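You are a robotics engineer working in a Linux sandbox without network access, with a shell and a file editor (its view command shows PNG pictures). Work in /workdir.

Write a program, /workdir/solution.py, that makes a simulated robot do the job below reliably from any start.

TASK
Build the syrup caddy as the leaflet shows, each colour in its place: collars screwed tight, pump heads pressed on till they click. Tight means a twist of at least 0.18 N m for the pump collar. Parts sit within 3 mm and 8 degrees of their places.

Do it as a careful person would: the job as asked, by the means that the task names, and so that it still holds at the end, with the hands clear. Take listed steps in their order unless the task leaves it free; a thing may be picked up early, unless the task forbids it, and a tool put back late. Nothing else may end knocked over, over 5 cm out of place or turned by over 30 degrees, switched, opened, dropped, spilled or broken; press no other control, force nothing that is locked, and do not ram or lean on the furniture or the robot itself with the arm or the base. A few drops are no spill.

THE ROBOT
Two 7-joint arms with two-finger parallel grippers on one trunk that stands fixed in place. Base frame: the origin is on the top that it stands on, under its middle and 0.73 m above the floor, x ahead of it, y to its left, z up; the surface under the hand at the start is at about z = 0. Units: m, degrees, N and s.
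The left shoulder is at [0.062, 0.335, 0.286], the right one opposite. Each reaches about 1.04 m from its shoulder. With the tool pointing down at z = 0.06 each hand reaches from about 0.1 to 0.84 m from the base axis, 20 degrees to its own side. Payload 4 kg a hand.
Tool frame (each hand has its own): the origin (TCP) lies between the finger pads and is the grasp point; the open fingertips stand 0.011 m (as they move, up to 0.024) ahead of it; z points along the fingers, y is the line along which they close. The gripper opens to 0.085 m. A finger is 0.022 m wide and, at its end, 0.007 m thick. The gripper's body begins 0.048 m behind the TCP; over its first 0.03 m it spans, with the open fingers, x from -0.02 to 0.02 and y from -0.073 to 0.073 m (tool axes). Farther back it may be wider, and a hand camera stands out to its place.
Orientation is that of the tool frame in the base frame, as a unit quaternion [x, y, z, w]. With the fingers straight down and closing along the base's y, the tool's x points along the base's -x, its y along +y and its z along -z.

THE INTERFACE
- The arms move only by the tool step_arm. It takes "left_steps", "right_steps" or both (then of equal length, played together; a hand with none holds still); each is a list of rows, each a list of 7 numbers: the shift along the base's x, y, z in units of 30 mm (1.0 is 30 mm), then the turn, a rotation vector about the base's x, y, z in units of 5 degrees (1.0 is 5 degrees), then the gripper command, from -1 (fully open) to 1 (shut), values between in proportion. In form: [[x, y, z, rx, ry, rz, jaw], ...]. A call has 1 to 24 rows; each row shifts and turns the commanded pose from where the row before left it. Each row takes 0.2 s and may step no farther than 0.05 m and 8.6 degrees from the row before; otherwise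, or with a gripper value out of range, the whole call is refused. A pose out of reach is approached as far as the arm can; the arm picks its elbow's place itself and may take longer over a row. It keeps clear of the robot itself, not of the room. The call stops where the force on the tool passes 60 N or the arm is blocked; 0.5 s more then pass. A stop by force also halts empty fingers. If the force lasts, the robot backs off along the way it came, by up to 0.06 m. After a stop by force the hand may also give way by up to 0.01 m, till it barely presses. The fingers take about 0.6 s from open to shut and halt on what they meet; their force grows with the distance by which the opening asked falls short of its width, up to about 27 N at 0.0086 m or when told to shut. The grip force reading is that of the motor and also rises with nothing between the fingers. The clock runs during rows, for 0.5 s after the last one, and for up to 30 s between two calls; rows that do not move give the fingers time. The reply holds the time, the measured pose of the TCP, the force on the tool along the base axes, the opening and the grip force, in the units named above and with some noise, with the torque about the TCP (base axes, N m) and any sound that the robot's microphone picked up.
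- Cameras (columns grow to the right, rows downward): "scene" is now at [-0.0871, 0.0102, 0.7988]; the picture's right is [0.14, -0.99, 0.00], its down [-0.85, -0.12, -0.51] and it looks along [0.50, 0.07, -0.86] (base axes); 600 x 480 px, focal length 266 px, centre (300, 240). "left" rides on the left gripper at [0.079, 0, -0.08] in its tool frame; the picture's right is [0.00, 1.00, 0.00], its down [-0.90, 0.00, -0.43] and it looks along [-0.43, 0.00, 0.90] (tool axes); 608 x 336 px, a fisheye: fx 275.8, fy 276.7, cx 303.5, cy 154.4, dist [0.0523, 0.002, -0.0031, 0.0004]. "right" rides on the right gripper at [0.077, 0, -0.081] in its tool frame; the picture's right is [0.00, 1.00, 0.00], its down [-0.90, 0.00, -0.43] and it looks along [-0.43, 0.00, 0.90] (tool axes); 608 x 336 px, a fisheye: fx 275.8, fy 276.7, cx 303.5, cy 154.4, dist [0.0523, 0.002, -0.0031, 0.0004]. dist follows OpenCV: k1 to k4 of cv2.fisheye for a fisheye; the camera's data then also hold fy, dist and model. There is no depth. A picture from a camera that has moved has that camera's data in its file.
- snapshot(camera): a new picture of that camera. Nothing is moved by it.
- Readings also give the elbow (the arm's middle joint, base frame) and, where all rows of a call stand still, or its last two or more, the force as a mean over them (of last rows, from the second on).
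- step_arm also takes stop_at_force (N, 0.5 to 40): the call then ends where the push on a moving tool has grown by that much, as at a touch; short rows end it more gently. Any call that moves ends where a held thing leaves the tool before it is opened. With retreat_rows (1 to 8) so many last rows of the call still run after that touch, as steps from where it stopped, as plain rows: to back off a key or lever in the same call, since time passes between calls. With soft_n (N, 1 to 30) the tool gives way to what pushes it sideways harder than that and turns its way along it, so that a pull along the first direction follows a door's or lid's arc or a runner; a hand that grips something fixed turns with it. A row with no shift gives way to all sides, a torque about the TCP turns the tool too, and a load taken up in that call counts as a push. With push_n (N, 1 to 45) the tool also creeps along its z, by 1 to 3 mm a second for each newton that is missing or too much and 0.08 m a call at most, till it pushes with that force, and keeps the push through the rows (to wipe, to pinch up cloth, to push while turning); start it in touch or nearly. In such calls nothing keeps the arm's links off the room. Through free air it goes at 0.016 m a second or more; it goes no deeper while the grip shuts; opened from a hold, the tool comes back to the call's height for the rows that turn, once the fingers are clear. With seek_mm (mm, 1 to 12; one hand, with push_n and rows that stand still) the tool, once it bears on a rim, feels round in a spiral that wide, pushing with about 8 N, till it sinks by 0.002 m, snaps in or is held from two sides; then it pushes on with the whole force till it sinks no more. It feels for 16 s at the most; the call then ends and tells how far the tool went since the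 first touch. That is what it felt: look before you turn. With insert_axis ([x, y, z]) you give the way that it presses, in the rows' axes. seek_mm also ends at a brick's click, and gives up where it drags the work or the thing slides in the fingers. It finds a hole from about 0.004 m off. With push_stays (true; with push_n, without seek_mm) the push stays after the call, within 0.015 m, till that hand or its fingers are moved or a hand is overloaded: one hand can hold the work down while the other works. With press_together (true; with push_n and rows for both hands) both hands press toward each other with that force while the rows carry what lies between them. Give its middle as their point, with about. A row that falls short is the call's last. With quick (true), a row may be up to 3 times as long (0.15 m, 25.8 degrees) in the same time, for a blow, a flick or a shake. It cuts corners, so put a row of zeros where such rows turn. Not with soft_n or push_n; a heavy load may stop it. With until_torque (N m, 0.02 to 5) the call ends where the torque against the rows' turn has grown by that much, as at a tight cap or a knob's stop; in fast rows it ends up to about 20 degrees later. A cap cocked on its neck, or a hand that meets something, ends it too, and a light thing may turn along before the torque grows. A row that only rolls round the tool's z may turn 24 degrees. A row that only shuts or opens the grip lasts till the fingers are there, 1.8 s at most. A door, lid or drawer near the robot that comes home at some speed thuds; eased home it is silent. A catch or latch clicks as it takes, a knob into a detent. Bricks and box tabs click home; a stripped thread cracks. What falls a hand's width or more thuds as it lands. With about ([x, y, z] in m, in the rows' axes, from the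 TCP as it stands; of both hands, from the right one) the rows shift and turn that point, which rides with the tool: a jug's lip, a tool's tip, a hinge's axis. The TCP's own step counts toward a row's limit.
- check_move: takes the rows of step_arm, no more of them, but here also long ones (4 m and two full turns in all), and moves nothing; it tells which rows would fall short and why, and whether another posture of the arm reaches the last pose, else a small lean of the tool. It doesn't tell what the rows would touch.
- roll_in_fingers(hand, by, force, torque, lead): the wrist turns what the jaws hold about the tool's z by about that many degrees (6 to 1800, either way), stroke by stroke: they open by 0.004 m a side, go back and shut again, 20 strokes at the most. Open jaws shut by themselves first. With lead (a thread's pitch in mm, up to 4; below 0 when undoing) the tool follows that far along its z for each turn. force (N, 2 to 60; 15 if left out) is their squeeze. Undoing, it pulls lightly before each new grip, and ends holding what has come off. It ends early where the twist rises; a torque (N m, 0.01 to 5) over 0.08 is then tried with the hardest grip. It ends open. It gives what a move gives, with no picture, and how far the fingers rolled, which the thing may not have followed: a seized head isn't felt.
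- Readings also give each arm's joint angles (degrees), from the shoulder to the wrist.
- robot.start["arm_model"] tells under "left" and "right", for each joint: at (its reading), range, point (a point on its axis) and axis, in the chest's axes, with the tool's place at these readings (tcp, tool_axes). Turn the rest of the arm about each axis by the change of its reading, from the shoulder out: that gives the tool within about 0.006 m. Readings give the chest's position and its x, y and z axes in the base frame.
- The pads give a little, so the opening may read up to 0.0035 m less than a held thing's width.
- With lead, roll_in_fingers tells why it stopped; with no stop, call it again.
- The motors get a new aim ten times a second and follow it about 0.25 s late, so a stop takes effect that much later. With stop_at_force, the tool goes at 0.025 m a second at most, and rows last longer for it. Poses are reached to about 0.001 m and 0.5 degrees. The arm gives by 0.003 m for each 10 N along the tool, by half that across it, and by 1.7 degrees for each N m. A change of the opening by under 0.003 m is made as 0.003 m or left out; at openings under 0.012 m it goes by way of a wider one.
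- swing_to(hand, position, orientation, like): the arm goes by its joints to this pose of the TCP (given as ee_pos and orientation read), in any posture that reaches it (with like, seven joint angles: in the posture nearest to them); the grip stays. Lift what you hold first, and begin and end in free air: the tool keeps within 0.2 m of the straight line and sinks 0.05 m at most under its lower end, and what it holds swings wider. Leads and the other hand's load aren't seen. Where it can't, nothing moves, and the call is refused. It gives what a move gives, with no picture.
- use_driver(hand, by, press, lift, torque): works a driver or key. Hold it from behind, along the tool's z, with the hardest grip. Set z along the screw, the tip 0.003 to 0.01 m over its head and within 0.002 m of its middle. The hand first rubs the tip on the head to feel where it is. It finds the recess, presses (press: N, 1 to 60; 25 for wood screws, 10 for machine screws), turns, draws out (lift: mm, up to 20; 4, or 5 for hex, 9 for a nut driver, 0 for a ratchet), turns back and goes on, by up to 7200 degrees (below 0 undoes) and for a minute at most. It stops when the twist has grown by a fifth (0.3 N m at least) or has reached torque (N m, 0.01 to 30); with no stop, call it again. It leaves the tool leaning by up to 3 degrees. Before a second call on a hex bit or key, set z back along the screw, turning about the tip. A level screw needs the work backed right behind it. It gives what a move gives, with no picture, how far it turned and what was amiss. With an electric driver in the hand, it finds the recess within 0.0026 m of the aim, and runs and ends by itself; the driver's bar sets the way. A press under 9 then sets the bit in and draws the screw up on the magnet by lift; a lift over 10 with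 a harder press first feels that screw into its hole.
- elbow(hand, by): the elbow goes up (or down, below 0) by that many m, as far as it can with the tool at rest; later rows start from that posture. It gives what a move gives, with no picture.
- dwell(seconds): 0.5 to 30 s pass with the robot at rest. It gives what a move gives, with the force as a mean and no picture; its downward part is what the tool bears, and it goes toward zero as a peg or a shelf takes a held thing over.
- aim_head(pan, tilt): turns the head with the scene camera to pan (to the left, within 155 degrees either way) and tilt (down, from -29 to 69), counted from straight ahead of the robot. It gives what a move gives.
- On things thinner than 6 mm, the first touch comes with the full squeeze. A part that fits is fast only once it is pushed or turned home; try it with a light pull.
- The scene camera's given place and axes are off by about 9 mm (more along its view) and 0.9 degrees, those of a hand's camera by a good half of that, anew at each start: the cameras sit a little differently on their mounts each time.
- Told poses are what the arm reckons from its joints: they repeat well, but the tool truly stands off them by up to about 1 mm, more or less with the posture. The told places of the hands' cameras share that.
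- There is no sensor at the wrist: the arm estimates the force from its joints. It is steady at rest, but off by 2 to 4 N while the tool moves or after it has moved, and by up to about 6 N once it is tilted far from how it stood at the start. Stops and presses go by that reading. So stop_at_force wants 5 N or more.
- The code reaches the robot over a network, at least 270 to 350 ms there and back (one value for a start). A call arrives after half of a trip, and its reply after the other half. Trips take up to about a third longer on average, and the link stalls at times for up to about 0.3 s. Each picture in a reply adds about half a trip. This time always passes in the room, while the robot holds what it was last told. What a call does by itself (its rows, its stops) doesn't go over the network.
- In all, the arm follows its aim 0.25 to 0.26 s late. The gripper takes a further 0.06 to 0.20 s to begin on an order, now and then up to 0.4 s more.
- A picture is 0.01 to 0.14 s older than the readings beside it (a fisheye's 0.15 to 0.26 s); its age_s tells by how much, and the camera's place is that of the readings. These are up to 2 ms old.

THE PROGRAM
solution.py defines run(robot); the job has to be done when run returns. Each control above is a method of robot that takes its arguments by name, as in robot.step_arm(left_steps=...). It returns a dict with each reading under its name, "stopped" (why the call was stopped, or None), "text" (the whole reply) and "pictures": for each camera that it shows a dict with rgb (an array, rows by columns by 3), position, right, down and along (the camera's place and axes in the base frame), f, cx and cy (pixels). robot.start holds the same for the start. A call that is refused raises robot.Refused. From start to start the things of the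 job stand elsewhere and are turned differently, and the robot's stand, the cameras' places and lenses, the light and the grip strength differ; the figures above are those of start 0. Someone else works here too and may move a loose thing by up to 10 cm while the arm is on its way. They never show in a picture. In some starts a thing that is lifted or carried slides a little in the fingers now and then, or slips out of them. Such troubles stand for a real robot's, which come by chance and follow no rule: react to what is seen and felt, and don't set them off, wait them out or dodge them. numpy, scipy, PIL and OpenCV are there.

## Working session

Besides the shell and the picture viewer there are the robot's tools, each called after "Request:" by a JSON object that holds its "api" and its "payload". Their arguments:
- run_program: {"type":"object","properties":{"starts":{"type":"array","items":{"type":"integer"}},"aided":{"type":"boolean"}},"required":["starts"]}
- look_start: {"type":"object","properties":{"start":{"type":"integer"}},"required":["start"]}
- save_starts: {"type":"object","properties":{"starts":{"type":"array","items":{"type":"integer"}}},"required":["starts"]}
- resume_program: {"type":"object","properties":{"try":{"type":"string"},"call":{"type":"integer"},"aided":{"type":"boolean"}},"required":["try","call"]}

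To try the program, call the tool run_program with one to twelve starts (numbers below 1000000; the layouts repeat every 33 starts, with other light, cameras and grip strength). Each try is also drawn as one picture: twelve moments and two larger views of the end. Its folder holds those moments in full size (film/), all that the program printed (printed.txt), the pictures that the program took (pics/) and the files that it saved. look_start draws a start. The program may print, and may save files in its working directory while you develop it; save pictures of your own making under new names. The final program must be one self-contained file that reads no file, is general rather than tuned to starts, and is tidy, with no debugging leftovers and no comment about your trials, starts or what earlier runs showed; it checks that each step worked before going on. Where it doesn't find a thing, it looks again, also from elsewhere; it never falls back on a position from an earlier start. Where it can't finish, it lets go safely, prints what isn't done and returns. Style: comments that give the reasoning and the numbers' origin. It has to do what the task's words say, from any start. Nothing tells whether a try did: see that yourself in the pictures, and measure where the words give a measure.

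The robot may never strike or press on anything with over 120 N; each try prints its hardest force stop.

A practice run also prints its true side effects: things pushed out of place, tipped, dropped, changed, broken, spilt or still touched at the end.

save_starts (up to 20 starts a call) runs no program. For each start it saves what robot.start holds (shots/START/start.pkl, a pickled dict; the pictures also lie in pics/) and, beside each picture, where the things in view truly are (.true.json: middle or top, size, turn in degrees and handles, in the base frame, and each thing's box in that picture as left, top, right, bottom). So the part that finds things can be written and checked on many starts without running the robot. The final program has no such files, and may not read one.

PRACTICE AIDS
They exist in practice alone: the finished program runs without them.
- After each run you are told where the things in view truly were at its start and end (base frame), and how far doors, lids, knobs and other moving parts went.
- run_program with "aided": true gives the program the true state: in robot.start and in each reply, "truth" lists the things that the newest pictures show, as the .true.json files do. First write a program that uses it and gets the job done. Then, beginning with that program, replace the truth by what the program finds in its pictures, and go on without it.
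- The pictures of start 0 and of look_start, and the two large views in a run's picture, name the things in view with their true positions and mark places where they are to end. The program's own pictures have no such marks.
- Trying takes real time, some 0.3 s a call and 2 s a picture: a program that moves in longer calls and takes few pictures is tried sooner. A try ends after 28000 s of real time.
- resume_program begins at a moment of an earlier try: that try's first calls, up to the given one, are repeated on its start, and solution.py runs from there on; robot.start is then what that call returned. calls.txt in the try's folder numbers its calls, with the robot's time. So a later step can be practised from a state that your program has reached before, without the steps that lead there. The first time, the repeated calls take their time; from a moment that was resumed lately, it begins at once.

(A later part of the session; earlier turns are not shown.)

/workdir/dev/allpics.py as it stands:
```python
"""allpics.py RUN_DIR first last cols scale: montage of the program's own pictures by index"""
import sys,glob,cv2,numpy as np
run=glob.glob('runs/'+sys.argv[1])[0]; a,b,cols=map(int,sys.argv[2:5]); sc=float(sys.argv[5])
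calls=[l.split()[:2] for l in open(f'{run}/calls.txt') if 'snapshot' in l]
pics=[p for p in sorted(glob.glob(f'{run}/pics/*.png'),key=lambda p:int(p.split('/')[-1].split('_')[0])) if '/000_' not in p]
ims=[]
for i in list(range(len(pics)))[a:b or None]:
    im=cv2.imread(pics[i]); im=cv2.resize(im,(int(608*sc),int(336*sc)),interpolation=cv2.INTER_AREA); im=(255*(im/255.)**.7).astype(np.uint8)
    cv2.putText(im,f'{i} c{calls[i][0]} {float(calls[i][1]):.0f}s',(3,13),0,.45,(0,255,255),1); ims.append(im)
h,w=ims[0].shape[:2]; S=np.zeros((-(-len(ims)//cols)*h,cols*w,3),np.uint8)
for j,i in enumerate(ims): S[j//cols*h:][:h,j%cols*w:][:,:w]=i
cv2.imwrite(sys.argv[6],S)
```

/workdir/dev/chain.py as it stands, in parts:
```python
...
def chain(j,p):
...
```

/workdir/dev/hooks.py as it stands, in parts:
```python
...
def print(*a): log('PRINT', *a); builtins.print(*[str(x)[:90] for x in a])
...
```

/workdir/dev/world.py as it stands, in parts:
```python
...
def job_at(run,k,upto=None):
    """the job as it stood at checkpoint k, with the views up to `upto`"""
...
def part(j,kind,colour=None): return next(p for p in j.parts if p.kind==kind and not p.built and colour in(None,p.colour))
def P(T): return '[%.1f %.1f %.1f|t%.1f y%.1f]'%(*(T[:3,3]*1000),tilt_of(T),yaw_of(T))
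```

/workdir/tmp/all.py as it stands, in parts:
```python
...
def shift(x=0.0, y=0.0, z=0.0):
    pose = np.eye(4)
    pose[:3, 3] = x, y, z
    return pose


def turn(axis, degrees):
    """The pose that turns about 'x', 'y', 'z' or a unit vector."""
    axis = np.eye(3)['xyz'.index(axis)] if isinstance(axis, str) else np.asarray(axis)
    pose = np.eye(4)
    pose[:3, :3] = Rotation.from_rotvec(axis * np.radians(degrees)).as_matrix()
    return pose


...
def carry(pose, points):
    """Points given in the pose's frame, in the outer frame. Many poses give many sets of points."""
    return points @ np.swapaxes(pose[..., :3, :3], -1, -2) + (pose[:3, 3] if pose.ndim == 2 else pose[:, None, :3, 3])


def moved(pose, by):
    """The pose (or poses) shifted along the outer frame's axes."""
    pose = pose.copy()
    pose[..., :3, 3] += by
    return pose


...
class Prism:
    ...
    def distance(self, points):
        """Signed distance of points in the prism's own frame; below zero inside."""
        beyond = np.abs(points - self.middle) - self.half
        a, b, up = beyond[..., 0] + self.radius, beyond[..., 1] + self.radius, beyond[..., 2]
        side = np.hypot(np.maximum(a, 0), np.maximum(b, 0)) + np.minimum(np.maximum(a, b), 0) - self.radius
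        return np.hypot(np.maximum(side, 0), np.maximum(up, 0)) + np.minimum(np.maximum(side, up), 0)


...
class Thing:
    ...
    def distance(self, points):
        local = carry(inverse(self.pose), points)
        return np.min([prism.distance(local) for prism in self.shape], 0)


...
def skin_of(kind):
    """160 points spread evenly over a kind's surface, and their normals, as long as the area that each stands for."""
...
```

```bash
cd /workdir; python3 dev/allpics.py 049_start274 32 41 3 0.8 tmp/a274.png; grep -n "def clearance" -A22 src/p4_world.py; grep -n "def map_room" -A62 src/p4_world.py
```

```text
170:    def clearance(self, balls, things):
171-        """For each row of balls, their least distance from the top, the walls and the things (50 mm at most)."""
172-        centres, radii = balls[..., :3], balls[..., 3]
173-        gaps = centres[..., 2] - self.floor_at(centres, self.bumps) + 2 * MM      # heights are known best
174-        for axis, wall in enumerate(self.walls):
175-            gaps = np.minimum(gaps, wall - 6 * MM - centres[..., axis])     # a wall is found to about a map cell
176-        gaps = np.minimum(gaps, centres[..., 1] - RIGHT_END)
177-        low, high = centres.min((0, 1)), centres.max((0, 1))
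178-        for thing in things:
179-            if norm(thing.centre - thing.centre.clip(low, high)) < thing.reach + 0.1:
180-                near = norm(centres - thing.centre) < thing.reach + radii + 0.05
181-                gaps[near] = np.minimum(gaps[near], thing.distance(centres[near]))
182-        return (gaps - radii).min(-1).clip(None, 0.05)
183-
184-    def best_views(self, thing, centre, views, count):
185-        """The views that show most of the thing there, the near ones first."""
186-        screens = self.screens(thing)
187-        probes = centre + 0.4 * thing.reach * np.r_[np.eye(3)[:2], -np.eye(3)[:2], [UP * 0.5, UP * 0.1]]
188-        worth = [np.mean(view.read(view.clear, view.project(probes)) * ~screens.hide(probes, view.eye))
189-                 / norm(centre - view.eye) for view in views]
190-        return [views[k] for k in np.argsort(worth)[::-1][:count] if worth[k] > 0.3 * max(worth)]
191-
192-    def find_caddy(self, caddy, views):
128:    def map_room(self):
129-        """The grey walls begin where the wooden top ends; boards and cloth are told by their colours."""
130-        screens = Screens([self.leaflet])
131-        grey = mosaic(self.views, grid(XS, YS, [0.0])[:, :, 0], matching('grey'), screens)
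132-
133-        def wall(places, profile, beyond):
134-            rise = ndimage.gaussian_filter1d(profile, 1.5, order=1)
135-            return places[np.argmax(rise * (places > beyond))]
136-
137-        beside = np.abs(np.abs(YS - self.leaflet.pose[1, 3]) - 0.32) < 0.08
138-        self.walls = (wall(XS, grey[:, beside].mean(1), self.leaflet.pose[0, 3] + 0.1),
139-                      wall(YS, grey[(XS > 0.2) & (XS < 0.65)].mean(0), self.leaflet.pose[1, 3] + 0.3))
140-        points = grid(XS, YS, [BOARD])[:, :, 0]
141-        boards, cloth = (mosaic(self.views, points, matching(colour), screens) for colour in ('board', 'cloth'))
142-        for _ in range(2):
143-            sheet = ramp(boards, 0.1, 0.5) * (self.floor == 0)
144-            score, pose = max((slide(sheet, Thing('board', pose=turn('z', yaw)), [BOARD / 2], (0, 0.025))
145-                               for yaw in range(-90, 90, 2)), key=lambda found: found[0])
146-            if score > 0.3:
147-                self.floor[Thing('board', pose=pose).distance(points) < MM] = BOARD
148-        # The crumpled cloth rises from its rim to about 30 mm.
149-        cloth = ndimage.binary_closing(ndimage.binary_opening(cloth > 0.5, np.ones((2, 2))), iterations=2)
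150-        heap = (ndimage.distance_transform_edt(ndimage.binary_fill_holes(cloth)) * CELL).clip(0, 0.03)
151-        self.bumps = ndimage.grey_dilation(np.maximum(self.floor, heap), 3)
152-
153-    def floor_at(self, points, heights=None):
154-        i, j = (np.rint((points[..., k] - axis[0]) / CELL).astype(int).clip(0, len(axis) - 1)
155-                for k, axis in enumerate((XS, YS)))
156-        return (self.floor if heights is None else heights)[i, j]
157-
158-    def levels(self, points):
159-        """The heights at which something could rest under these points: on the top, a board or the caddy's plate."""
160-        levels = set(self.floor_at(points))
161-        if self.caddy.distance(points * (1, 1, 0) + 6 * MM * UP).min() < 0:
162-            levels.add(SEATS['bottle'] * MM)
163-        return sorted(levels)
164-
165-    def skyline(self, held=None):
166-        """The height at which things are carried: 25 mm over the tallest loose thing."""
167-        return 0.025 + max([0.147] + [carry(thing.pose, thing.corners)[:, 2].max() for thing in self.things
168-                                      if thing.colour and thing is not held and thing.pose[2, 3] < 0.16])
169-
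170-    def clearance(self, balls, things):
171-        """For each row of balls, their least distance from the top, the walls and the things (50 mm at most)."""
172-        centres, radii = balls[..., :3], balls[..., 3]
173-        gaps = centres[..., 2] - self.floor_at(centres, self.bumps) + 2 * MM      # heights are known best
174-        for axis, wall in enumerate(self.walls):
175-            gaps = np.minimum(gaps, wall - 6 * MM - centres[..., axis])     # a wall is found to about a map cell
176-        gaps = np.minimum(gaps, centres[..., 1] - RIGHT_END)
177-        low, high = centres.min((0, 1)), centres.max((0, 1))
178-        for thing in things:
179-            if norm(thing.centre - thing.centre.clip(low, high)) < thing.reach + 0.1:
180-                near = norm(centres - thing.centre) < thing.reach + radii + 0.05
181-                gaps[near] = np.minimum(gaps[near], thing.distance(centres[near]))
182-        return (gaps - radii).min(-1).clip(None, 0.05)
183-
184-    def best_views(self, thing, centre, views, count):
185-        """The views that show most of the thing there, the near ones first."""
186-        screens = self.screens(thing)
187-        probes = centre + 0.4 * thing.reach * np.r_[np.eye(3)[:2], -np.eye(3)[:2], [UP * 0.5, UP * 0.1]]
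188-        worth = [np.mean(view.read(view.clear, view.project(probes)) * ~screens.hide(probes, view.eye))
189-                 / norm(centre - view.eye) for view in views]
190-        return [views[k] for k in np.argsort(worth)[::-1][:count] if worth[k] > 0.3 * max(worth)]
```

View /workdir/tmp/a274.png

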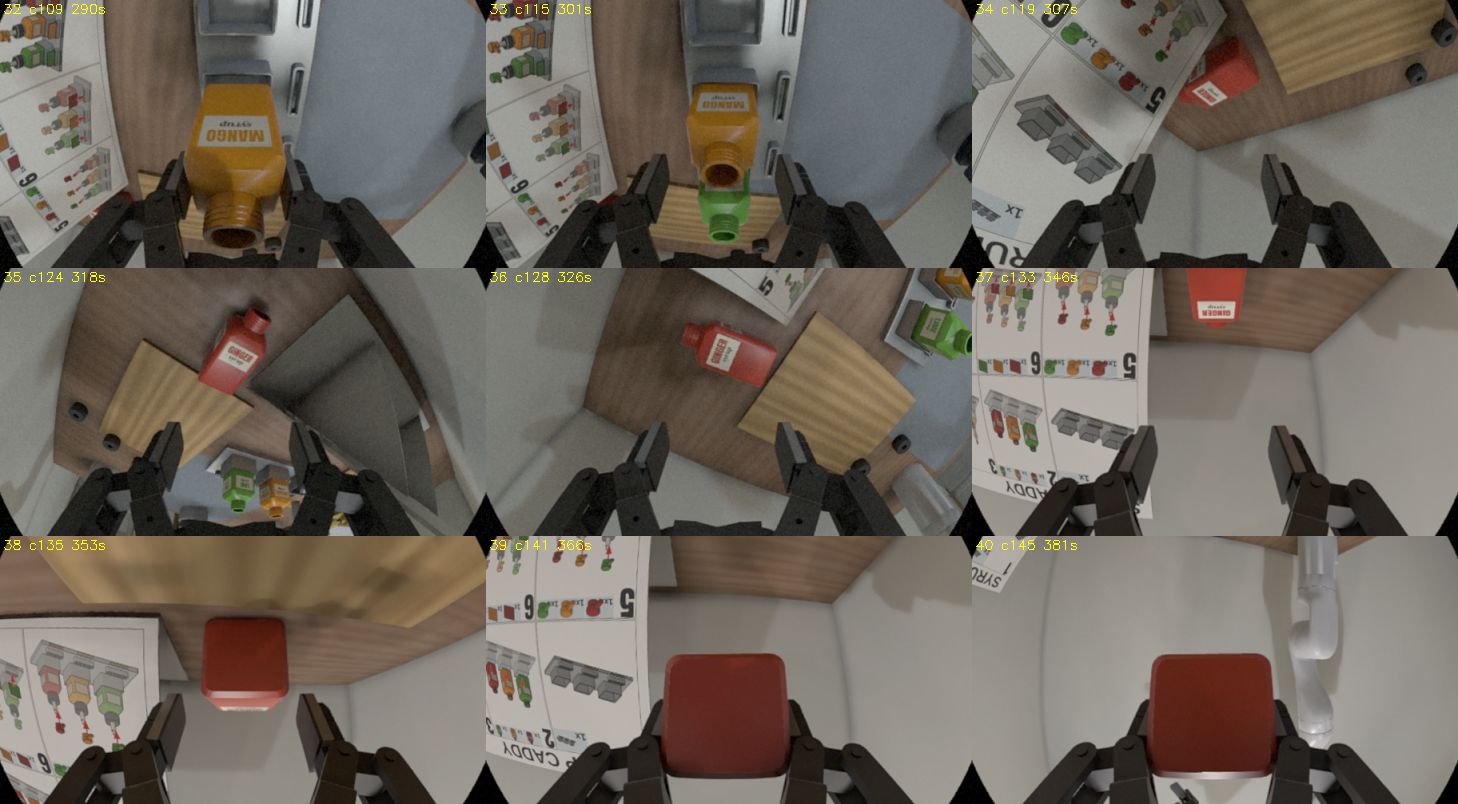

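```bash
cd /workdir/dev; cat world.py | head -40; sed -n 30,60p chain.py
```

```text
"""rebuild the world of a run's survey offline"""
from off import *
import contextlib
class _R:
    class Refused(Exception): pass
def job_of(run,learn=True):
    D=load(run); n=int(run.split('start')[1]); r=_R(); r.start=pickle.load(open('/workdir/shots/%d/start.pkl'%(n%33),'rb'))
    j=Job(r); w=j.world; w.views=D['V'][:18]; D['T']={x['name']+str(i):x for i,x in enumerate(ALLT[n%33])} if n%33 in ALLT else None
    if learn:
        f=f'/workdir/tmp/sp_{run}.pkl'
        if os.path.exists(f): sp=pickle.load(open(f,'rb'))
        else:
            sp=[]
            for vs in (w.views[:9],w.views[9:18]):
                keep=vs[0].camera.mount; vs[0].camera.mount=Camera().mount; sp.append(calibrate(vs))
            sp=(np.concatenate(sp),[w.views[0].camera.mount,w.views[9].camera.mount]); pickle.dump(sp,open(f,'wb'))
        w.views[0].camera.mount,w.views[9].camera.mount=sp[1]
        j.survey=lambda arm:arm.name; j.find_missing=lambda:None
        old=M.calibrate; M.calibrate=lambda name:sp[0] if name=='left' else np.zeros((0,3))
        try: j.learn_room()
        finally: M.calibrate=old
    return j,D
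def job_at(run,k,upto=None):
    """the job as it stood at checkpoint k, with the views up to `upto`"""
    D=load(run); n=int(run.split('start')[1]); r=_R(); r.start=pickle.load(open('/workdir/shots/%d/start.pkl'%(n%33),'rb'))
    j=Job(r); c=D['cks'][k]; w=j.world; w.things[:]=[]; parts={}
    for kind,colour,pose,shape,seat,built,fast,sure,since,i in c['things']:
        if shape:
            prisms=[Prism.__new__(Prism) for _ in shape]
            for p,d in zip(prisms,shape): p.__dict__=d
        t=Thing(kind,colour,pose,prisms if shape else None,seat,built,fast,sure,since); w.things.append(t)
        if i>=0: parts[i]=t
        if kind in('caddy','leaflet'): setattr(w,kind,t)
    j.parts=[parts[i] for i in sorted(parts)]; w.walls,w.order,w.floor,w.bumps=c['walls'],c['order'],D['floor'],D['bumps']
    j.arms[0].readings.update(c['readings']); w.views=D['V'][:upto or c['n']]
    return j,D
def part(j,kind,colour=None): return next(p for p in j.parts if p.kind==kind and not p.built and colour in(None,p.colour))
def P(T): return '[%.1f %.1f %.1f|t%.1f y%.1f]'%(*(T[:3,3]*1000),tilt_of(T),yaw_of(T))
        if len(built)<12 or len(built) in seen or len(built)==15: continue
        seen.add(len(built))
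        for n in range(N):
            j,_=job_at(run,k,18); w=j.world
            p=next(q for q in (j.parts[-1],j.parts[-3],j.parts[-2]) if not q.built)
            while True:
                x,y=rng.uniform(.17,.5),rng.uniform(-.42,.12); yaw=rng.uniform(0,360)
                q=shift(x,y)@turn('z',yaw)@(turn('x',90) if n%3 else shift())@shift(*-p.middle); cs=carry(q,p.corners); f=w.floor_at(cs)
                q=moved(q,(f.max()-cs[:,2].min())*UP); sk=carry(q,skin_of('plate')[0])
                if np.ptp(f)==0 and w.floor_at(cs,w.bumps).max()<=BOARD and min(t.distance(sk).min() for t in w.things if t is not p)>MM: break
            p.pose=q; t=time.time(); ok,steps=chain(j,p)
            out.append((ok,run,str(p),P(q),round(time.time()-t),' '.join(steps)))
    return out
N=int(sys.argv[1]) if len(sys.argv)>1 else 3
if __name__=='__main__':
    runs=sorted(d.split('/')[-1] for d in glob.glob('/workdir/runs/04[46]_start*'))
    with Pool(6) as P_: R=sum(P_.map(one,runs,1),[])
    print(len(R),'cases',sum(r[0] for r in R),'ok; slowest',max(r[4] for r in R))
    for r in R:
        if not r[0]: print(*r[1:])
    import collections; print(collections.Counter(r[5].count('stage') for r in R if r[0]))
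    pickle.dump(R,open('/workdir/tmp/chain.pkl','wb'))
```

```bash
cd /workdir/dev; cat > tight.py <<'E'
from world import *
from multiprocessing import Pool
import sys
sys.argv=sys.argv[:1]
from chain import chain
def one(n):
    rng=np.random.default_rng(n); j,_=job_at('049_start274',3,18); w=j.world; p=part(j,'bottle','ginger')
    p.pose=moved(p.pose,np.r_[rng.normal(0,.003,2),0]); c=p.centre; p.pose=shift(*c)@turn('z',rng.normal(0,3))@shift(*-c)@p.pose
    w.leaflet.pose=moved(w.leaflet.pose,np.r_[rng.normal(0,.003,2),0])
    d=w.leaflet.distance(carry(p.pose,skin_of('bottle')[0])).min()
    ok,steps=chain(j,p); return ok,round(d*1000),' '.join(steps)
if __name__=='__main__':
    j,_=job_at('049_start274',3,18); print(P(j.world.leaflet.pose), j.world.walls)
    with Pool(6) as Q: R=Q.map(one,range(30),1)
    for r in sorted(R,key=lambda r:r[1]): print(r)
E
time python3 tight.py; cd ..; grep -h "middle" /dev/null; for r in runs/*_start{10,43,76,109,142,175,208,241}; do [ -d $r ] && echo $r $(cat $r/printed.txt | cut -c1-90 | head -4); done 2>/dev/null
```

```text
[537.0 17.5 0.0|t29.9 y-90.2] (np.float64(0.7600000000000008), np.float64(0.500000000000001))
(False, 13, 'NOWAY NOWAY')
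(True, 14, 'NOWAY l(50, 270) pass r(0, 0) build')
(True, 17, 'NOWAY r(50, 240) pass l(0, 0) build')
(True, 21, 'NOWAY r(30, 240) pass l(0, 0) build')
(True, 23, 'NOWAY r(30, 240) pass l(0, 0) build')
(True, 23, 'NOWAY l(30, 270) pass r(0, 0) build')
(True, 23, 'NOWAY l(30, 270) pass r(0, 0) build')
(True, 24, 'NOWAY l(30, 270) pass r(0, 0) build')
(True, 25, 'NOWAY l(30, 270) pass r(0, 0) build')
(True, 25, 'NOWAY r(3, 135) pass l(0, 0) build')
(True, 26, 'NOWAY r(50, 240) pass l(0, 0) build')
(True, 27, 'NOWAY r(50, 240) pass l(0, 0) build')
(True, 28, 'NOWAY l(30, 270) pass r(0, 0) build')
(True, 28, 'NOWAY l(38, 285) pass r(4, 20) build')
(True, 28, 'NOWAY r(50, 240) pass l(0, 0) build')
(True, 29, 'NOWAY l(50, 270) pass r(0, 0) build')
(True, 29, 'NOWAY l(30, 270) pass r(0, 0) build')
(True, 29, 'NOWAY r(3, 240) pass l(0, 0) build')
(True, 29, 'NOWAY r(3, 135) pass l(0, 0) build')
(True, 30, 'r(3, 135) pass l(0, 0) build')
(True, 30, 'NOWAY l(2, 285) pass r(4, 20) build')
(True, 30, 'NOWAY l(50, 255) pass r(0, 0) build')
(True, 31, 'r(3, 135) pass l(0, 0) build')
(True, 31, 'NOWAY l(30, 270) pass r(0, 0) build')
(True, 32, 'NOWAY r(3, 135) pass l(0, 0) build')
(True, 34, 'r(3, 135) pass l(0, 0) build')
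(True, 36, 'r(3, 135) pass l(0, 0) build')
(True, 37, 'NOWAY r(3, 135) pass l(0, 0) build')
(True, 38, 'r(3, 135) pass l(0, 0) build')
(True, 38, 'r(3, 135) pass l(0, 0) build')
runs/015_start43 Trying again: no way was found to get the ginger bottle to its place. Trying again: no way was found to get the ginger bottle to its place. Trying again: no way was found to get the ginger bottle to its place. Trying again: the ginger bottle slipped out of the fingers.
runs/018_start76 Trying again: no way was found to get the ginger bottle to its place. Trying again: no way was found to get the ginger bottle to its place. Trying again: the ginger plate slipped out of the fingers. Trying again: no way was found to get the ginger plate to its place.
runs/019_start142 Trying again: no way was found to get the ginger bottle to its place. Trying again: no way was found to get the ginger bottle to its place. Trying again: swing_to was refused: it found no way there; nothing moved. The caddy is built.
runs/027_start175 Trying again: no way was found to get the ginger bottle to its place. Trying again: no way was found to get the ginger bottle to its place. Trying again: the black collar slipped out of the fingers. Trying again: the ginger plate slipped out of the fingers.
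runs/043_start208 Trying again: no way was found to get the ginger bottle to its place. Trying again: no way was found to get the ginger bottle to its place. The caddy is built.
runs/045_start241 Trying again: no way was found to get the ginger bottle to its place. Trying again: no way was found to get the ginger bottle to its place. The caddy is built.
real	0m32.478s
user	1m0.876s
sys	0m2.132s
```

```bash
cd /workdir; cmp solution.py tmp/final_v11.py && cat src/p*.py | cmp - solution.py && echo same; grep -n -i "trial\|start [0-9]\|earlier run\|debug\|TODO\|import " solution.py | cut -c1-140; sed -n 1,28p solution.py
```

```text
same
8:import contextlib
9:import functools
10:import itertools
11:from dataclasses import dataclass, field
13:import cv2
14:import numpy as np
15:from scipy import ndimage
16:from scipy.optimize import least_squares
17:from scipy.spatial.transform import Rotation
"""Builds the syrup caddy in the leaflet's order: bottles, pumps, collars, heads, name plates.

The hand cameras survey the top and are calibrated on those same pictures. Each part is found by
fitting its outline to several pictures. One planner moves every part: it tries grasps with both arms
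against a model of the room, and sets a part down or hands it over where no single grasp will do.
Lengths are in metres and angles in degrees unless a name or a comment says otherwise.
"""
import contextlib
import functools
import itertools
from dataclasses import dataclass, field

import cv2
import numpy as np
from scipy import ndimage
from scipy.optimize import least_squares
from scipy.spatial.transform import Rotation

MM = 0.001
UP = np.array([0.0, 0.0, 1.0])


class Trouble(Exception):
    """A step didn't work; the caller looks again and tries anew."""


class Barred(Trouble):
    """An arm finds no way to its aim, or ends short of it without touching anything."""
```

Request:
{"api": "run_program", "payload": {"starts": [275,276,277,278,279,280,281,282,283,284,285,286], "aided": false}}

```text
start 275: the program ran to its end; ended at 1616 s after 540 calls; force stops 0; side effects: none; picture: runs/050_start275/film.png
truly, at the start (base frame, m): syrup caddy middle [0.324, 0.039, 0.023], turned -92.0 degrees; lime pump bottle middle [0.206, 0.496, 0.026], turned 145.0 degrees; syrup pump middle [0.254, -0.165, 0.078], turned -90.0 degrees; lime name plate middle [0.34, -0.284, 0.027], turned -90.0 degrees; mango pump bottle middle [0.508, 0.449, 0.026], turned 22.0 degrees; syrup pump middle [0.34, -0.165, 0.078], turned -90.0 degrees; mango name plate middle [0.426, -0.284, 0.027], turned -90.0 degrees; ginger pump bottle middle [0.15, 0.453, 0.057], turned 87.0 degrees; syrup pump middle [0.426, -0.165, 0.078], turned -90.0 degrees; ginger name plate middle [0.254, -0.284, 0.027], turned -90.0 degrees; pump collar middle [0.264, 0.23, 0.015], turned 120.0 degrees; pump head middle [0.423, -0.032, 0.012], turned -156.0 degrees; pump collar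 middle [0.347, 0.24, 0.016], turned 69.0 degrees; pump head middle [0.192, -0.108, 0.012], turned 171.0 degrees; pump collar middle [0.426, 0.151, 0.011], turned -26.0 degrees; pump head middle [0.339, -0.222, 0.021], turned -90.0 degrees
truly, at the end (base frame, m): syrup caddy middle [0.324, 0.039, 0.023], turned -92.0 degrees; lime pump bottle middle [0.343, 0.126, 0.066], turned -2.0 degrees; syrup pump middle [0.338, -0.049, 0.092], turned -44.0 degrees; lime name plate middle [0.287, 0.128, 0.031], turned 88.0 degrees; mango pump bottle middle [0.341, 0.038, 0.066], turned -2.0 degrees; mango name plate middle [0.284, 0.04, 0.031], turned 89.0 degrees; ginger pump bottle middle [0.338, -0.05, 0.066], turned 178.0 degrees; ginger name plate middle [0.281, -0.047, 0.031], turned 88.0 degrees; pump collar middle [0.338, -0.05, 0.116], turned 38.0 degrees; pump head middle [0.331, 0.127, 0.162], turned -92.0 degrees; pump collar middle [0.341, 0.038, 0.116], turned 44.0 degrees; pump head middle [0.328, 0.039, 0.162], turned -91.0 degrees; pump collar middle [0.343, 0.126, 0.116], turned -57.0 degrees; pump head middle [0.325, -0.049, 0.162], turned -93.0 degrees
Trying again: the ginger plate slipped out of the fingers.
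The caddy is built.

start 276: the program ran to its end; ended at 1432 s after 464 calls; force stops 0; side effects: none; picture: runs/050_start276/film.png
truly, at the start (base frame, m): syrup caddy middle [0.395, -0.012, 0.023], turned -88.0 degrees; lime pump bottle middle [0.198, 0.342, 0.053], turned -57.0 degrees; syrup pump middle [0.304, -0.215, 0.078], turned -90.0 degrees; lime name plate middle [0.39, -0.334, 0.027], turned -90.0 degrees; mango pump bottle middle [0.484, 0.323, 0.062], turned -36.0 degrees; syrup pump middle [0.39, -0.215, 0.078], turned -90.0 degrees; mango name plate middle [0.476, -0.334, 0.027], turned -90.0 degrees; ginger pump bottle middle [0.417, 0.206, 0.062], turned 0.0 degrees; syrup pump middle [0.476, -0.215, 0.078], turned -90.0 degrees; ginger name plate middle [0.304, -0.334, 0.027], turned -90.0 degrees; pump collar middle [0.202, 0.148, 0.011], turned 124.0 degrees; pump head middle [0.343, -0.408, 0.012], turned 47.0 degrees; pump collar middle [0.501, 0.181, 0.017], turned 138.0 degrees; pump head middle [0.196, -0.321, 0.012], turned -15.0 degrees; pump collar middle [0.615, 0.345, 0.011], turned -117.0 degrees; pump head middle [0.389, -0.272, 0.021], turned -90.0 degrees
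truly, at the end (base frame, m): syrup caddy middle [0.395, -0.012, 0.023], turned -88.0 degrees; lime pump bottle middle [0.409, 0.077, 0.066], turned -88.0 degrees; syrup pump middle [0.415, -0.099, 0.092], turned -58.0 degrees; lime name plate middle [0.352, 0.074, 0.031], turned 92.0 degrees; mango pump bottle middle [0.412, -0.011, 0.066], turned -88.0 degrees; mango name plate middle [0.355, -0.013, 0.031], turned 92.0 degrees; ginger pump bottle middle [0.414, -0.099, 0.066], turned 2.0 degrees; ginger name plate middle [0.358, -0.101, 0.031], turned 92.0 degrees; pump collar middle [0.412, -0.011, 0.116], turned 129.0 degrees; pump head middle [0.396, 0.077, 0.162], turned -89.0 degrees; pump collar middle [0.414, -0.099, 0.116], turned 152.0 degrees; pump head middle [0.399, -0.011, 0.162], turned -88.0 degrees; pump collar middle [0.409, 0.077, 0.116], turned 136.0 degrees; pump head middle [0.402, -0.1, 0.162], turned -88.0 degrees
The caddy is built.

start 277: the program ran to its end; ended at 1768 s after 626 calls; force stops 0; side effects: none; picture: runs/050_start277/film.png
truly, at the start (base frame, m): syrup caddy middle [0.373, -0.044, 0.023], turned -89.0 degrees; lime pump bottle middle [0.554, 0.211, 0.053], turned 96.0 degrees; syrup pump middle [0.312, -0.255, 0.078], turned -92.0 degrees; lime name plate middle [0.395, -0.377, 0.027], turned -92.0 degrees; mango pump bottle middle [0.467, 0.39, 0.053], turned -90.0 degrees; syrup pump middle [0.398, -0.258, 0.078], turned -92.0 degrees; mango name plate middle [0.481, -0.379, 0.027], turned -92.0 degrees; ginger pump bottle middle [0.592, 0.285, 0.026], turned -105.0 degrees; syrup pump middle [0.484, -0.26, 0.078], turned -92.0 degrees; ginger name plate middle [0.309, -0.374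, 0.027], turned -92.0 degrees; pump collar middle [0.249, -0.006, 0.011], turned 58.0 degrees; pump head middle [0.188, -0.371, 0.012], turned -109.0 degrees; pump collar middle [0.373, 0.405, 0.011], turned -99.0 degrees; pump head middle [0.44, -0.409, 0.021], turned -29.0 degrees; pump collar middle [0.491, 0.059, 0.011], turned 125.0 degrees; pump head middle [0.396, -0.315, 0.021], turned -92.0 degrees
truly, at the end (base frame, m): syrup caddy middle [0.373, -0.044, 0.023], turned -89.0 degrees; lime pump bottle middle [0.388, 0.045, 0.066], turned 91.0 degrees; syrup pump middle [0.389, -0.043, 0.092], turned -74.0 degrees; lime name plate middle [0.331, 0.043, 0.031], turned 90.0 degrees; mango pump bottle middle [0.389, -0.043, 0.066], turned -89.0 degrees; syrup pump middle [0.391, -0.132, 0.092], turned -47.0 degrees; mango name plate middle [0.333, -0.045, 0.031], turned 90.0 degrees; ginger pump bottle middle [0.391, -0.131, 0.066], turned -89.0 degrees; syrup pump middle [0.388, 0.044, 0.092], turned -90.0 degrees; ginger name plate middle [0.335, -0.133, 0.031], turned 91.0 degrees; pump collar middle [0.391, -0.131, 0.116], turned 120.0 degrees; pump head middle [0.375, 0.044, 0.162], turned -89.0 degrees; pump collar middle [0.389, -0.043, 0.116], turned -134.0 degrees; pump head middle [0.376, -0.043, 0.162], turned -91.0 degrees; pump collar middle [0.388, 0.045, 0.116], turned 100.0 degrees; pump head middle [0.378, -0.132, 0.162], turned -89.0 degrees
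Trying again: no way was found to get the ginger bottle to its place.
Trying again: the lime head slipped out of the fingers.
Trying again: the ginger plate slipped out of the fingers.
The caddy is built.

start 278: the program ran to its end; ended at 1634 s after 555 calls; force stops 0; side effects: none; picture: runs/050_start278/film.png
truly, at the start (base frame, m): syrup caddy middle [0.374, -0.012, 0.023], turned -92.0 degrees; lime pump bottle middle [0.259, 0.44, 0.053], turned 149.0 degrees; syrup pump middle [0.304, -0.215, 0.078], turned -90.0 degrees; lime name plate middle [0.39, -0.334, 0.027], turned -90.0 degrees; mango pump bottle middle [0.159, 0.35, 0.053], turned -75.0 degrees; syrup pump middle [0.39, -0.215, 0.078], turned -90.0 degrees; mango name plate middle [0.476, -0.334, 0.027], turned -90.0 degrees; ginger pump bottle middle [0.441, 0.354, 0.062], turned 94.0 degrees; syrup pump middle [0.476, -0.215, 0.078], turned -90.0 degrees; ginger name plate middle [0.304, -0.334, 0.027], turned -90.0 degrees; pump collar middle [0.256, -0.108, 0.011], turned 23.0 degrees; pump head middle [0.598, -0.25, 0.012], turned 148.0 degrees; pump collar middle [0.301, 0.349, 0.02], turned 116.0 degrees; pump head middle [0.458, -0.423, 0.012], turned -91.0 degrees; pump collar middle [0.386, 0.172, 0.015], turned -54.0 degrees; pump head middle [0.389, -0.272, 0.021], turned -90.0 degrees
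truly, at the end (base frame, m): syrup caddy middle [0.374, -0.012, 0.023], turned -92.0 degrees; lime pump bottle middle [0.393, 0.075, 0.066], turned 88.0 degrees; lime name plate middle [0.337, 0.077, 0.031], turned 87.0 degrees; mango pump bottle middle [0.39, -0.013, 0.066], turned 179.0 degrees; mango name plate middle [0.334, -0.011, 0.031], turned -93.0 degrees; ginger pump bottle middle [0.387, -0.101, 0.066], turned 88.0 degrees; ginger name plate middle [0.331, -0.099, 0.031], turned 88.0 degrees; pump collar middle [0.387, -0.101, 0.116], turned 21.0 degrees; pump head middle [0.38, 0.075, 0.162], turned -90.0 degrees; pump collar middle [0.393, 0.075, 0.116], turned 143.0 degrees; pump head middle [0.377, -0.012, 0.162], turned -91.0 degrees; pump collar middle [0.39, -0.013, 0.116], turned -16.0 degrees; pump head middle [0.374, -0.101, 0.162], turned -92.0 degrees
Trying again: the lime head slipped out of the fingers.
Trying again: the mango plate slipped out of the fingers.
The caddy is built.

start 279: the program ran to its end; ended at 1516 s after 527 calls; force stops 0; side effects: none; picture: runs/050_start279/film.png
truly, at the start (base frame, m): syrup caddy middle [0.331, -0.04, 0.023], turned -87.0 degrees; lime pump bottle middle [0.381, 0.25, 0.062], turned 93.0 degrees; syrup pump middle [0.254, -0.265, 0.078], turned -90.0 degrees; lime name plate middle [0.34, -0.384, 0.027], turned -90.0 degrees; mango pump bottle middle [0.462, 0.38, 0.026], turned -116.0 degrees; syrup pump middle [0.34, -0.265, 0.078], turned -90.0 degrees; mango name plate middle [0.426, -0.384, 0.027], turned -90.0 degrees; ginger pump bottle middle [0.24, 0.384, 0.053], turned -143.0 degrees; syrup pump middle [0.426, -0.265, 0.078], turned -90.0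 degrees; ginger name plate middle [0.254, -0.384, 0.027], turned -90.0 degrees; pump collar middle [0.153, 0.165, 0.011], turned 148.0 degrees; pump head middle [0.44, -0.159, 0.012], turned -13.0 degrees; pump collar middle [0.44, -0.091, 0.011], turned -72.0 degrees; pump head middle [0.587, -0.406, 0.012], turned 144.0 degrees; pump collar middle [0.432, 0.091, 0.011], turned -174.0 degrees; pump head middle [0.339, -0.322, 0.021], turned -90.0 degrees
truly, at the end (base frame, m): syrup caddy middle [0.331, -0.04, 0.023], turned -87.0 degrees; lime pump bottle middle [0.342, 0.049, 0.066], turned 93.0 degrees; syrup pump middle [0.353, -0.127, 0.092], turned -119.0 degrees; lime name plate middle [0.286, 0.045, 0.031], turned 94.0 degrees; mango pump bottle middle [0.348, -0.038, 0.066], turned 93.0 degrees; syrup pump middle [0.348, -0.038, 0.092], turned -86.0 degrees; mango name plate middle [0.291, -0.042, 0.031], turned 93.0 degrees; ginger pump bottle middle [0.353, -0.127, 0.066], turned -87.0 degrees; syrup pump middle [0.343, 0.049, 0.092], turned -90.0 degrees; ginger name plate middle [0.296, -0.13, 0.031], turned 94.0 degrees; pump collar middle [0.342, 0.049, 0.116], turned 44.0 degrees; pump head middle [0.33, 0.048, 0.162], turned -86.0 degrees; pump collar middle [0.348, -0.038, 0.116], turned -70.0 degrees; pump head middle [0.335, -0.039, 0.162], turned -85.0 degrees; pump collar middle [0.353, -0.127, 0.116], turned 59.0 degrees; pump head middle [0.34, -0.127, 0.162], turned -88.0 degrees
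Trying again: no way was found to get the mango plate to its place.
The caddy is built.

start 280: the program ran to its end; ended at 1327 s after 445 calls; force stops 0; side effects: none; picture: runs/050_start280/film.png
truly, at the start (base frame, m): syrup caddy middle [0.403, 0.002, 0.023], turned -100.0 degrees; lime pump bottle middle [0.275, 0.312, 0.062], turned 79.0 degrees; syrup pump middle [0.282, -0.22, 0.078], turned -90.0 degrees; lime name plate middle [0.368, -0.339, 0.027], turned -90.0 degrees; mango pump bottle middle [0.328, 0.44, 0.053], turned -43.0 degrees; syrup pump middle [0.368, -0.22, 0.078], turned -90.0 degrees; mango name plate middle [0.454, -0.339, 0.027], turned -90.0 degrees; ginger pump bottle middle [0.435, 0.434, 0.053], turned -83.0 degrees; syrup pump middle [0.454, -0.22, 0.078], turned -90.0 degrees; ginger name plate middle [0.282, -0.339, 0.027], turned -90.0 degrees; pump collar middle [0.223, -0.016, 0.011], turned -32.0 degrees; pump head middle [0.557, -0.359, 0.012], turned 142.0 degrees; pump collar middle [0.458, 0.196, 0.02], turned 168.0 degrees; pump head middle [0.39, -0.417, 0.012], turned -92.0 degrees; pump collar middle [0.621, 0.274, 0.011], turned 17.0 degrees; pump head middle [0.367, -0.277, 0.021], turned -90.0 degrees
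truly, at the end (base frame, m): syrup caddy middle [0.403, 0.002, 0.023], turned -100.0 degrees; lime pump bottle middle [0.435, 0.086, 0.066], turned 80.0 degrees; syrup pump middle [0.404, -0.087, 0.092], turned -105.0 degrees; lime name plate middle [0.379, 0.096, 0.031], turned 79.0 degrees; mango pump bottle middle [0.42, -0.001, 0.066], turned -100.0 degrees; syrup pump middle [0.434, 0.085, 0.092], turned -101.0 degrees; mango name plate middle [0.364, 0.009, 0.031], turned 80.0 degrees; ginger pump bottle middle [0.404, -0.087, 0.066], turned 170.0 degrees; syrup pump middle [0.42, -0.001, 0.092], turned -40.0 degrees; ginger name plate middle [0.348, -0.077, 0.031], turned 80.0 degrees; pump collar middle [0.404, -0.087, 0.116], turned -131.0 degrees; pump head middle [0.421, 0.088, 0.162], turned -100.0 degrees; pump collar middle [0.42, -0.001, 0.116], turned 132.0 degrees; pump head middle [0.407, 0.001, 0.162], turned -100.0 degrees; pump collar middle [0.435, 0.086, 0.116], turned -40.0 degrees; pump head middle [0.391, -0.084, 0.162], turned -102.0 degrees
Trying again: the caddy isn't where it was.
The caddy is built.

start 281: the program ran to its end; ended at 1318 s after 427 calls; force stops 0; side effects: none; picture: runs/050_start281/film.png
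truly, at the start (base frame, m): syrup caddy middle [0.401, 0.034, 0.023], turned -90.0 degrees; lime pump bottle middle [0.613, 0.333, 0.053], turned 139.0 degrees; syrup pump middle [0.304, -0.165, 0.078], turned -90.0 degrees; lime name plate middle [0.39, -0.284, 0.027], turned -90.0 degrees; mango pump bottle middle [0.287, 0.456, 0.062], turned 110.0 degrees; syrup pump middle [0.39, -0.165, 0.078], turned -90.0 degrees; mango name plate middle [0.476, -0.284, 0.027], turned -90.0 degrees; ginger pump bottle middle [0.391, 0.442, 0.062], turned 2.0 degrees; syrup pump middle [0.476, -0.165, 0.078], turned -90.0 degrees; ginger name plate middle [0.304, -0.284, 0.027], turned -90.0 degrees; pump collar middle [0.28, 0.066, 0.011], turned -81.0 degrees; pump head middle [0.475, -0.38, 0.012], turned -125.0 degrees; pump collar middle [0.455, 0.317, 0.02], turned -119.0 degrees; pump head middle [0.577, -0.24, 0.012], turned -160.0 degrees; pump collar middle [0.169, 0.336, 0.011], turned 60.0 degrees; pump head middle [0.389, -0.222, 0.021], turned -90.0 degrees
truly, at the end (base frame, m): syrup caddy middle [0.401, 0.034, 0.023], turned -89.0 degrees; lime pump bottle middle [0.416, 0.122, 0.066], turned 91.0 degrees; syrup pump middle [0.418, -0.054, 0.092], turned -97.0 degrees; lime name plate middle [0.36, 0.121, 0.031], turned 90.0 degrees; mango pump bottle middle [0.417, 0.035, 0.066], turned 1.0 degrees; syrup pump middle [0.416, 0.035, 0.092], turned -87.0 degrees; mango name plate middle [0.36, 0.033, 0.031], turned 90.0 degrees; ginger pump bottle middle [0.417, -0.054, 0.066], turned 1.0 degrees; syrup pump middle [0.416, 0.122, 0.092], turned -93.0 degrees; ginger name plate middle [0.361, -0.054, 0.031], turned -89.0 degrees; pump collar middle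 [0.417, -0.054, 0.116], turned 17.0 degrees; pump head middle [0.403, 0.122, 0.162], turned -89.0 degrees; pump collar middle [0.417, 0.035, 0.116], turned -136.0 degrees; pump head middle [0.403, 0.035, 0.162], turned -90.0 degrees; pump collar middle [0.416, 0.122, 0.116], turned 9.0 degrees; pump head middle [0.405, -0.055, 0.162], turned -90.0 degrees
The caddy is built.

start 282: the program ran to its end; ended at 1421 s after 468 calls; force stops 0; side effects: none; picture: runs/050_start282/film.png
truly, at the start (base frame, m): syrup caddy middle [0.396, 0.029, 0.023], turned -88.0 degrees; lime pump bottle middle [0.53, 0.427, 0.053], turned -122.0 degrees; syrup pump middle [0.266, -0.231, 0.078], turned -82.0 degrees; lime name plate middle [0.368, -0.337, 0.027], turned -82.0 degrees; mango pump bottle middle [0.552, 0.31, 0.053], turned 179.0 degrees; syrup pump middle [0.351, -0.219, 0.078], turned -82.0 degrees; mango name plate middle [0.453, -0.324, 0.027], turned -82.0 degrees; ginger pump bottle middle [0.433, 0.266, 0.062], turned 19.0 degrees; syrup pump middle [0.436, -0.206, 0.078], turned -82.0 degrees; ginger name plate middle [0.283, -0.349, 0.027], turned -82.0 degrees; pump collar middle [0.256, 0.06, 0.011], turned 116.0 degrees; pump head middle [0.482, -0.278, 0.021], turned 2.0 degrees; pump collar middle [0.389, 0.413, 0.016], turned -117.0 degrees; pump head middle [0.621, -0.265, 0.012], turned 73.0 degrees; pump collar middle [0.44, 0.347, 0.02], turned -72.0 degrees; pump head middle [0.358, -0.275, 0.021], turned -82.0 degrees
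truly, at the end (base frame, m): syrup caddy middle [0.396, 0.029, 0.023], turned -88.0 degrees; lime pump bottle middle [0.41, 0.117, 0.066], turned -88.0 degrees; syrup pump middle [0.415, -0.06, 0.092], turned -90.0 degrees; lime name plate middle [0.354, 0.115, 0.031], turned 91.0 degrees; mango pump bottle middle [0.413, 0.029, 0.066], turned -178.0 degrees; syrup pump middle [0.413, 0.03, 0.092], turned -38.0 degrees; mango name plate middle [0.357, 0.028, 0.031], turned 92.0 degrees; ginger pump bottle middle [0.415, -0.059, 0.066], turned 2.0 degrees; syrup pump middle [0.41, 0.118, 0.092], turned -21.0 degrees; ginger name plate middle [0.359, -0.06, 0.031], turned 91.0 degrees; pump collar middle [0.413, 0.029, 0.116], turned -29.0 degrees; pump head middle [0.397, 0.117, 0.162], turned -89.0 degrees; pump collar middle [0.41, 0.117, 0.116], turned -138.0 degrees; pump head middle [0.4, 0.029, 0.162], turned -88.0 degrees; pump collar middle [0.415, -0.059, 0.116], turned -115.0 degrees; pump head middle [0.402, -0.06, 0.162], turned -87.0 degrees
The caddy is built.

start 283: the program ran to its end; ended at 1319 s after 429 calls; force stops 0; side effects: none; picture: runs/050_start283/film.png
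truly, at the start (base frame, m): syrup caddy middle [0.38, 0.0, 0.023], turned -90.0 degrees; lime pump bottle middle [0.183, 0.32, 0.053], turned -98.0 degrees; syrup pump middle [0.304, -0.215, 0.078], turned -90.0 degrees; lime name plate middle [0.39, -0.334, 0.027], turned -90.0 degrees; mango pump bottle middle [0.44, 0.324, 0.062], turned -113.0 degrees; syrup pump middle [0.39, -0.215, 0.078], turned -90.0 degrees; mango name plate middle [0.476, -0.334, 0.027], turned -90.0 degrees; ginger pump bottle middle [0.361, 0.224, 0.062], turned -54.0 degrees; syrup pump middle [0.476, -0.215, 0.078], turned -90.0 degrees; ginger name plate middle [0.304, -0.334, 0.027], turned -90.0 degrees; pump collar middle [0.182, -0.027, 0.011], turned 40.0 degrees; pump head middle [0.485, -0.098, 0.012], turned -66.0 degrees; pump collar middle [0.298, 0.439, 0.011], turned 122.0 degrees; pump head middle [0.2, -0.197, 0.012], turned -98.0 degrees; pump collar middle [0.485, 0.19, 0.02], turned -91.0 degrees; pump head middle [0.389, -0.272, 0.021], turned -90.0 degrees
truly, at the end (base frame, m): syrup caddy middle [0.38, 0.0, 0.023], turned -90.0 degrees; lime pump bottle middle [0.396, 0.088, 0.066], turned -90.0 degrees; syrup pump middle [0.397, -0.088, 0.092], turned -57.0 degrees; lime name plate middle [0.34, 0.088, 0.031], turned 90.0 degrees; mango pump bottle middle [0.397, -0.001, 0.066], turned -90.0 degrees; syrup pump middle [0.396, -0.001, 0.092], turned -59.0 degrees; mango name plate middle [0.34, 0.0, 0.031], turned 90.0 degrees; ginger pump bottle middle [0.396, -0.088, 0.066], turned -90.0 degrees; syrup pump middle [0.397, 0.088, 0.092], turned -78.0 degrees; ginger name plate middle [0.34, -0.088, 0.031], turned 90.0 degrees; pump collar middle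 [0.396, -0.088, 0.116], turned 64.0 degrees; pump head middle [0.384, 0.089, 0.162], turned -90.0 degrees; pump collar middle [0.396, 0.088, 0.116], turned 179.0 degrees; pump head middle [0.383, -0.001, 0.162], turned -89.0 degrees; pump collar middle [0.397, -0.001, 0.116], turned -147.0 degrees; pump head middle [0.384, -0.088, 0.162], turned -90.0 degrees
The caddy is built.

start 284: the program ran to its end; ended at 1332 s after 440 calls; force stops 0; side effects: none; picture: runs/050_start284/film.png
truly, at the start (base frame, m): syrup caddy middle [0.392, 0.04, 0.023], turned -89.0 degrees; lime pump bottle middle [0.659, 0.328, 0.053], turned 133.0 degrees; syrup pump middle [0.3, -0.161, 0.078], turned -91.0 degrees; lime name plate middle [0.384, -0.282, 0.027], turned -91.0 degrees; mango pump bottle middle [0.188, 0.389, 0.053], turned -100.0 degrees; syrup pump middle [0.386, -0.163, 0.078], turned -91.0 degrees; mango name plate middle [0.47, -0.283, 0.027], turned -91.0 degrees; ginger pump bottle middle [0.595, 0.452, 0.053], turned 51.0 degrees; syrup pump middle [0.472, -0.164, 0.078], turned -91.0 degrees; ginger name plate middle [0.298, -0.28, 0.027], turned -91.0 degrees; pump collar middle [0.273, 0.116, 0.011], turned 107.0 degrees; pump head middle [0.497, -0.07, 0.012], turned 82.0 degrees; pump collar middle [0.46, 0.27, 0.02], turned 19.0 degrees; pump head middle [0.579, -0.249, 0.012], turned 20.0 degrees; pump collar middle [0.503, 0.192, 0.011], turned 60.0 degrees; pump head middle [0.384, -0.22, 0.021], turned -91.0 degrees
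truly, at the end (base frame, m): syrup caddy middle [0.392, 0.04, 0.023], turned -89.0 degrees; lime pump bottle middle [0.408, 0.128, 0.066], turned 91.0 degrees; syrup pump middle [0.41, -0.048, 0.092], turned -49.0 degrees; lime name plate middle [0.351, 0.127, 0.031], turned 90.0 degrees; mango pump bottle middle [0.409, 0.041, 0.066], turned 91.0 degrees; syrup pump middle [0.409, 0.041, 0.092], turned -88.0 degrees; mango name plate middle [0.353, 0.039, 0.031], turned 90.0 degrees; ginger pump bottle middle [0.41, -0.048, 0.066], turned 0.0 degrees; syrup pump middle [0.408, 0.128, 0.092], turned -28.0 degrees; ginger name plate middle [0.353, -0.048, 0.031], turned -90.0 degrees; pump collar middle [0.41, -0.048, 0.116], turned -85.0 degrees; pump head middle [0.395, 0.128, 0.162], turned -90.0 degrees; pump collar middle [0.409, 0.041, 0.116], turned -33.0 degrees; pump head middle [0.396, 0.04, 0.162], turned -88.0 degrees; pump collar middle [0.408, 0.128, 0.116], turned 166.0 degrees; pump head middle [0.397, -0.048, 0.162], turned -91.0 degrees
The caddy is built.

start 285: the program ran to its end; ended at 1294 s after 427 calls; force stops 0; side effects: none; picture: runs/050_start285/film.png
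truly, at the start (base frame, m): syrup caddy middle [0.37, 0.019, 0.023], turned -90.0 degrees; lime pump bottle middle [0.477, 0.267, 0.062], turned 63.0 degrees; syrup pump middle [0.304, -0.215, 0.078], turned -90.0 degrees; lime name plate middle [0.39, -0.334, 0.027], turned -90.0 degrees; mango pump bottle middle [0.302, 0.307, 0.062], turned -103.0 degrees; syrup pump middle [0.39, -0.215, 0.078], turned -90.0 degrees; mango name plate middle [0.476, -0.334, 0.027], turned -90.0 degrees; ginger pump bottle middle [0.416, 0.43, 0.053], turned -120.0 degrees; syrup pump middle [0.476, -0.215, 0.078], turned -90.0 degrees; ginger name plate middle [0.304, -0.334, 0.027], turned -90.0 degrees; pump collar middle [0.188, 0.093, 0.011], turned 168.0 degrees; pump head middle [0.494, -0.103, 0.012], turned -165.0 degrees; pump collar middle [0.168, 0.297, 0.011], turned 156.0 degrees; pump head middle [0.223, -0.158, 0.012], turned -87.0 degrees; pump collar middle [0.48, 0.1, 0.011], turned -90.0 degrees; pump head middle [0.389, -0.272, 0.021], turned -90.0 degrees
truly, at the end (base frame, m): syrup caddy middle [0.37, 0.019, 0.023], turned -90.0 degrees; lime pump bottle middle [0.387, 0.107, 0.066], turned 0.0 degrees; syrup pump middle [0.386, -0.069, 0.092], turned -59.0 degrees; lime name plate middle [0.331, 0.107, 0.031], turned 90.0 degrees; mango pump bottle middle [0.387, 0.018, 0.066], turned -90.0 degrees; syrup pump middle [0.386, 0.107, 0.092], turned -77.0 degrees; mango name plate middle [0.33, 0.02, 0.031], turned 89.0 degrees; ginger pump bottle middle [0.386, -0.069, 0.066], turned 180.0 degrees; syrup pump middle [0.387, 0.018, 0.092], turned -32.0 degrees; ginger name plate middle [0.33, -0.069, 0.031], turned 89.0 degrees; pump collar middle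 [0.386, -0.069, 0.116], turned 136.0 degrees; pump head middle [0.373, 0.107, 0.162], turned -90.0 degrees; pump collar middle [0.387, 0.018, 0.116], turned 125.0 degrees; pump head middle [0.374, 0.019, 0.162], turned -92.0 degrees; pump collar middle [0.387, 0.107, 0.116], turned -31.0 degrees; pump head middle [0.373, -0.069, 0.162], turned -89.0 degrees
The caddy is built.

start 286: the program ran to its end; ended at 1780 s after 591 calls; force stops 0; side effects: none; picture: runs/050_start286/film.png
truly, at the start (base frame, m): syrup caddy middle [0.392, 0.005, 0.023], turned -75.0 degrees; lime pump bottle middle [0.485, 0.248, 0.062], turned -121.0 degrees; syrup pump middle [0.304, -0.215, 0.078], turned -90.0 degrees; lime name plate middle [0.39, -0.334, 0.027], turned -90.0 degrees; mango pump bottle middle [0.653, 0.314, 0.053], turned 156.0 degrees; syrup pump middle [0.39, -0.215, 0.078], turned -90.0 degrees; mango name plate middle [0.476, -0.334, 0.027], turned -90.0 degrees; ginger pump bottle middle [0.391, 0.228, 0.062], turned 17.0 degrees; syrup pump middle [0.476, -0.215, 0.078], turned -90.0 degrees; ginger name plate middle [0.304, -0.334, 0.027], turned -90.0 degrees; pump collar middle [0.246, 0.091, 0.011], turned -165.0 degrees; pump head middle [0.212, -0.407, 0.012], turned 118.0 degrees; pump collar middle [0.183, 0.384, 0.011], turned -57.0 degrees; pump head middle [0.168, -0.175, 0.012], turned -80.0 degrees; pump collar middle [0.323, 0.421, 0.016], turned 165.0 degrees; pump head middle [0.389, -0.272, 0.021], turned -90.0 degrees
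truly, at the end (base frame, m): syrup caddy middle [0.392, 0.005, 0.023], turned -75.0 degrees; lime pump bottle middle [0.385, 0.094, 0.066], turned -165.0 degrees; syrup pump middle [0.431, -0.076, 0.092], turned -100.0 degrees; lime name plate middle [0.331, 0.079, 0.031], turned 105.0 degrees; mango pump bottle middle [0.408, 0.009, 0.066], turned -165.0 degrees; syrup pump middle [0.409, 0.009, 0.092], turned -46.0 degrees; mango name plate middle [0.353, -0.005, 0.031], turned 105.0 degrees; ginger pump bottle middle [0.431, -0.076, 0.066], turned 15.0 degrees; syrup pump middle [0.386, 0.094, 0.092], turned -59.0 degrees; ginger name plate middle [0.376, -0.09, 0.031], turned 105.0 degrees; pump collar middle [0.431, -0.076, 0.116], turned 140.0 degrees; pump head middle [0.373, 0.09, 0.162], turned -74.0 degrees; pump collar middle [0.385, 0.094, 0.116], turned -80.0 degrees; pump head middle [0.396, 0.005, 0.162], turned -74.0 degrees; pump collar middle [0.408, 0.009, 0.116], turned -104.0 degrees; pump head middle [0.418, -0.079, 0.162], turned -74.0 degrees
Trying again: the mango plate slipped out of the fingers.
Trying again: the mango plate slipped out of the fingers.
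Trying again: the mango plate slipped out of the fingers.
The caddy is built.
```

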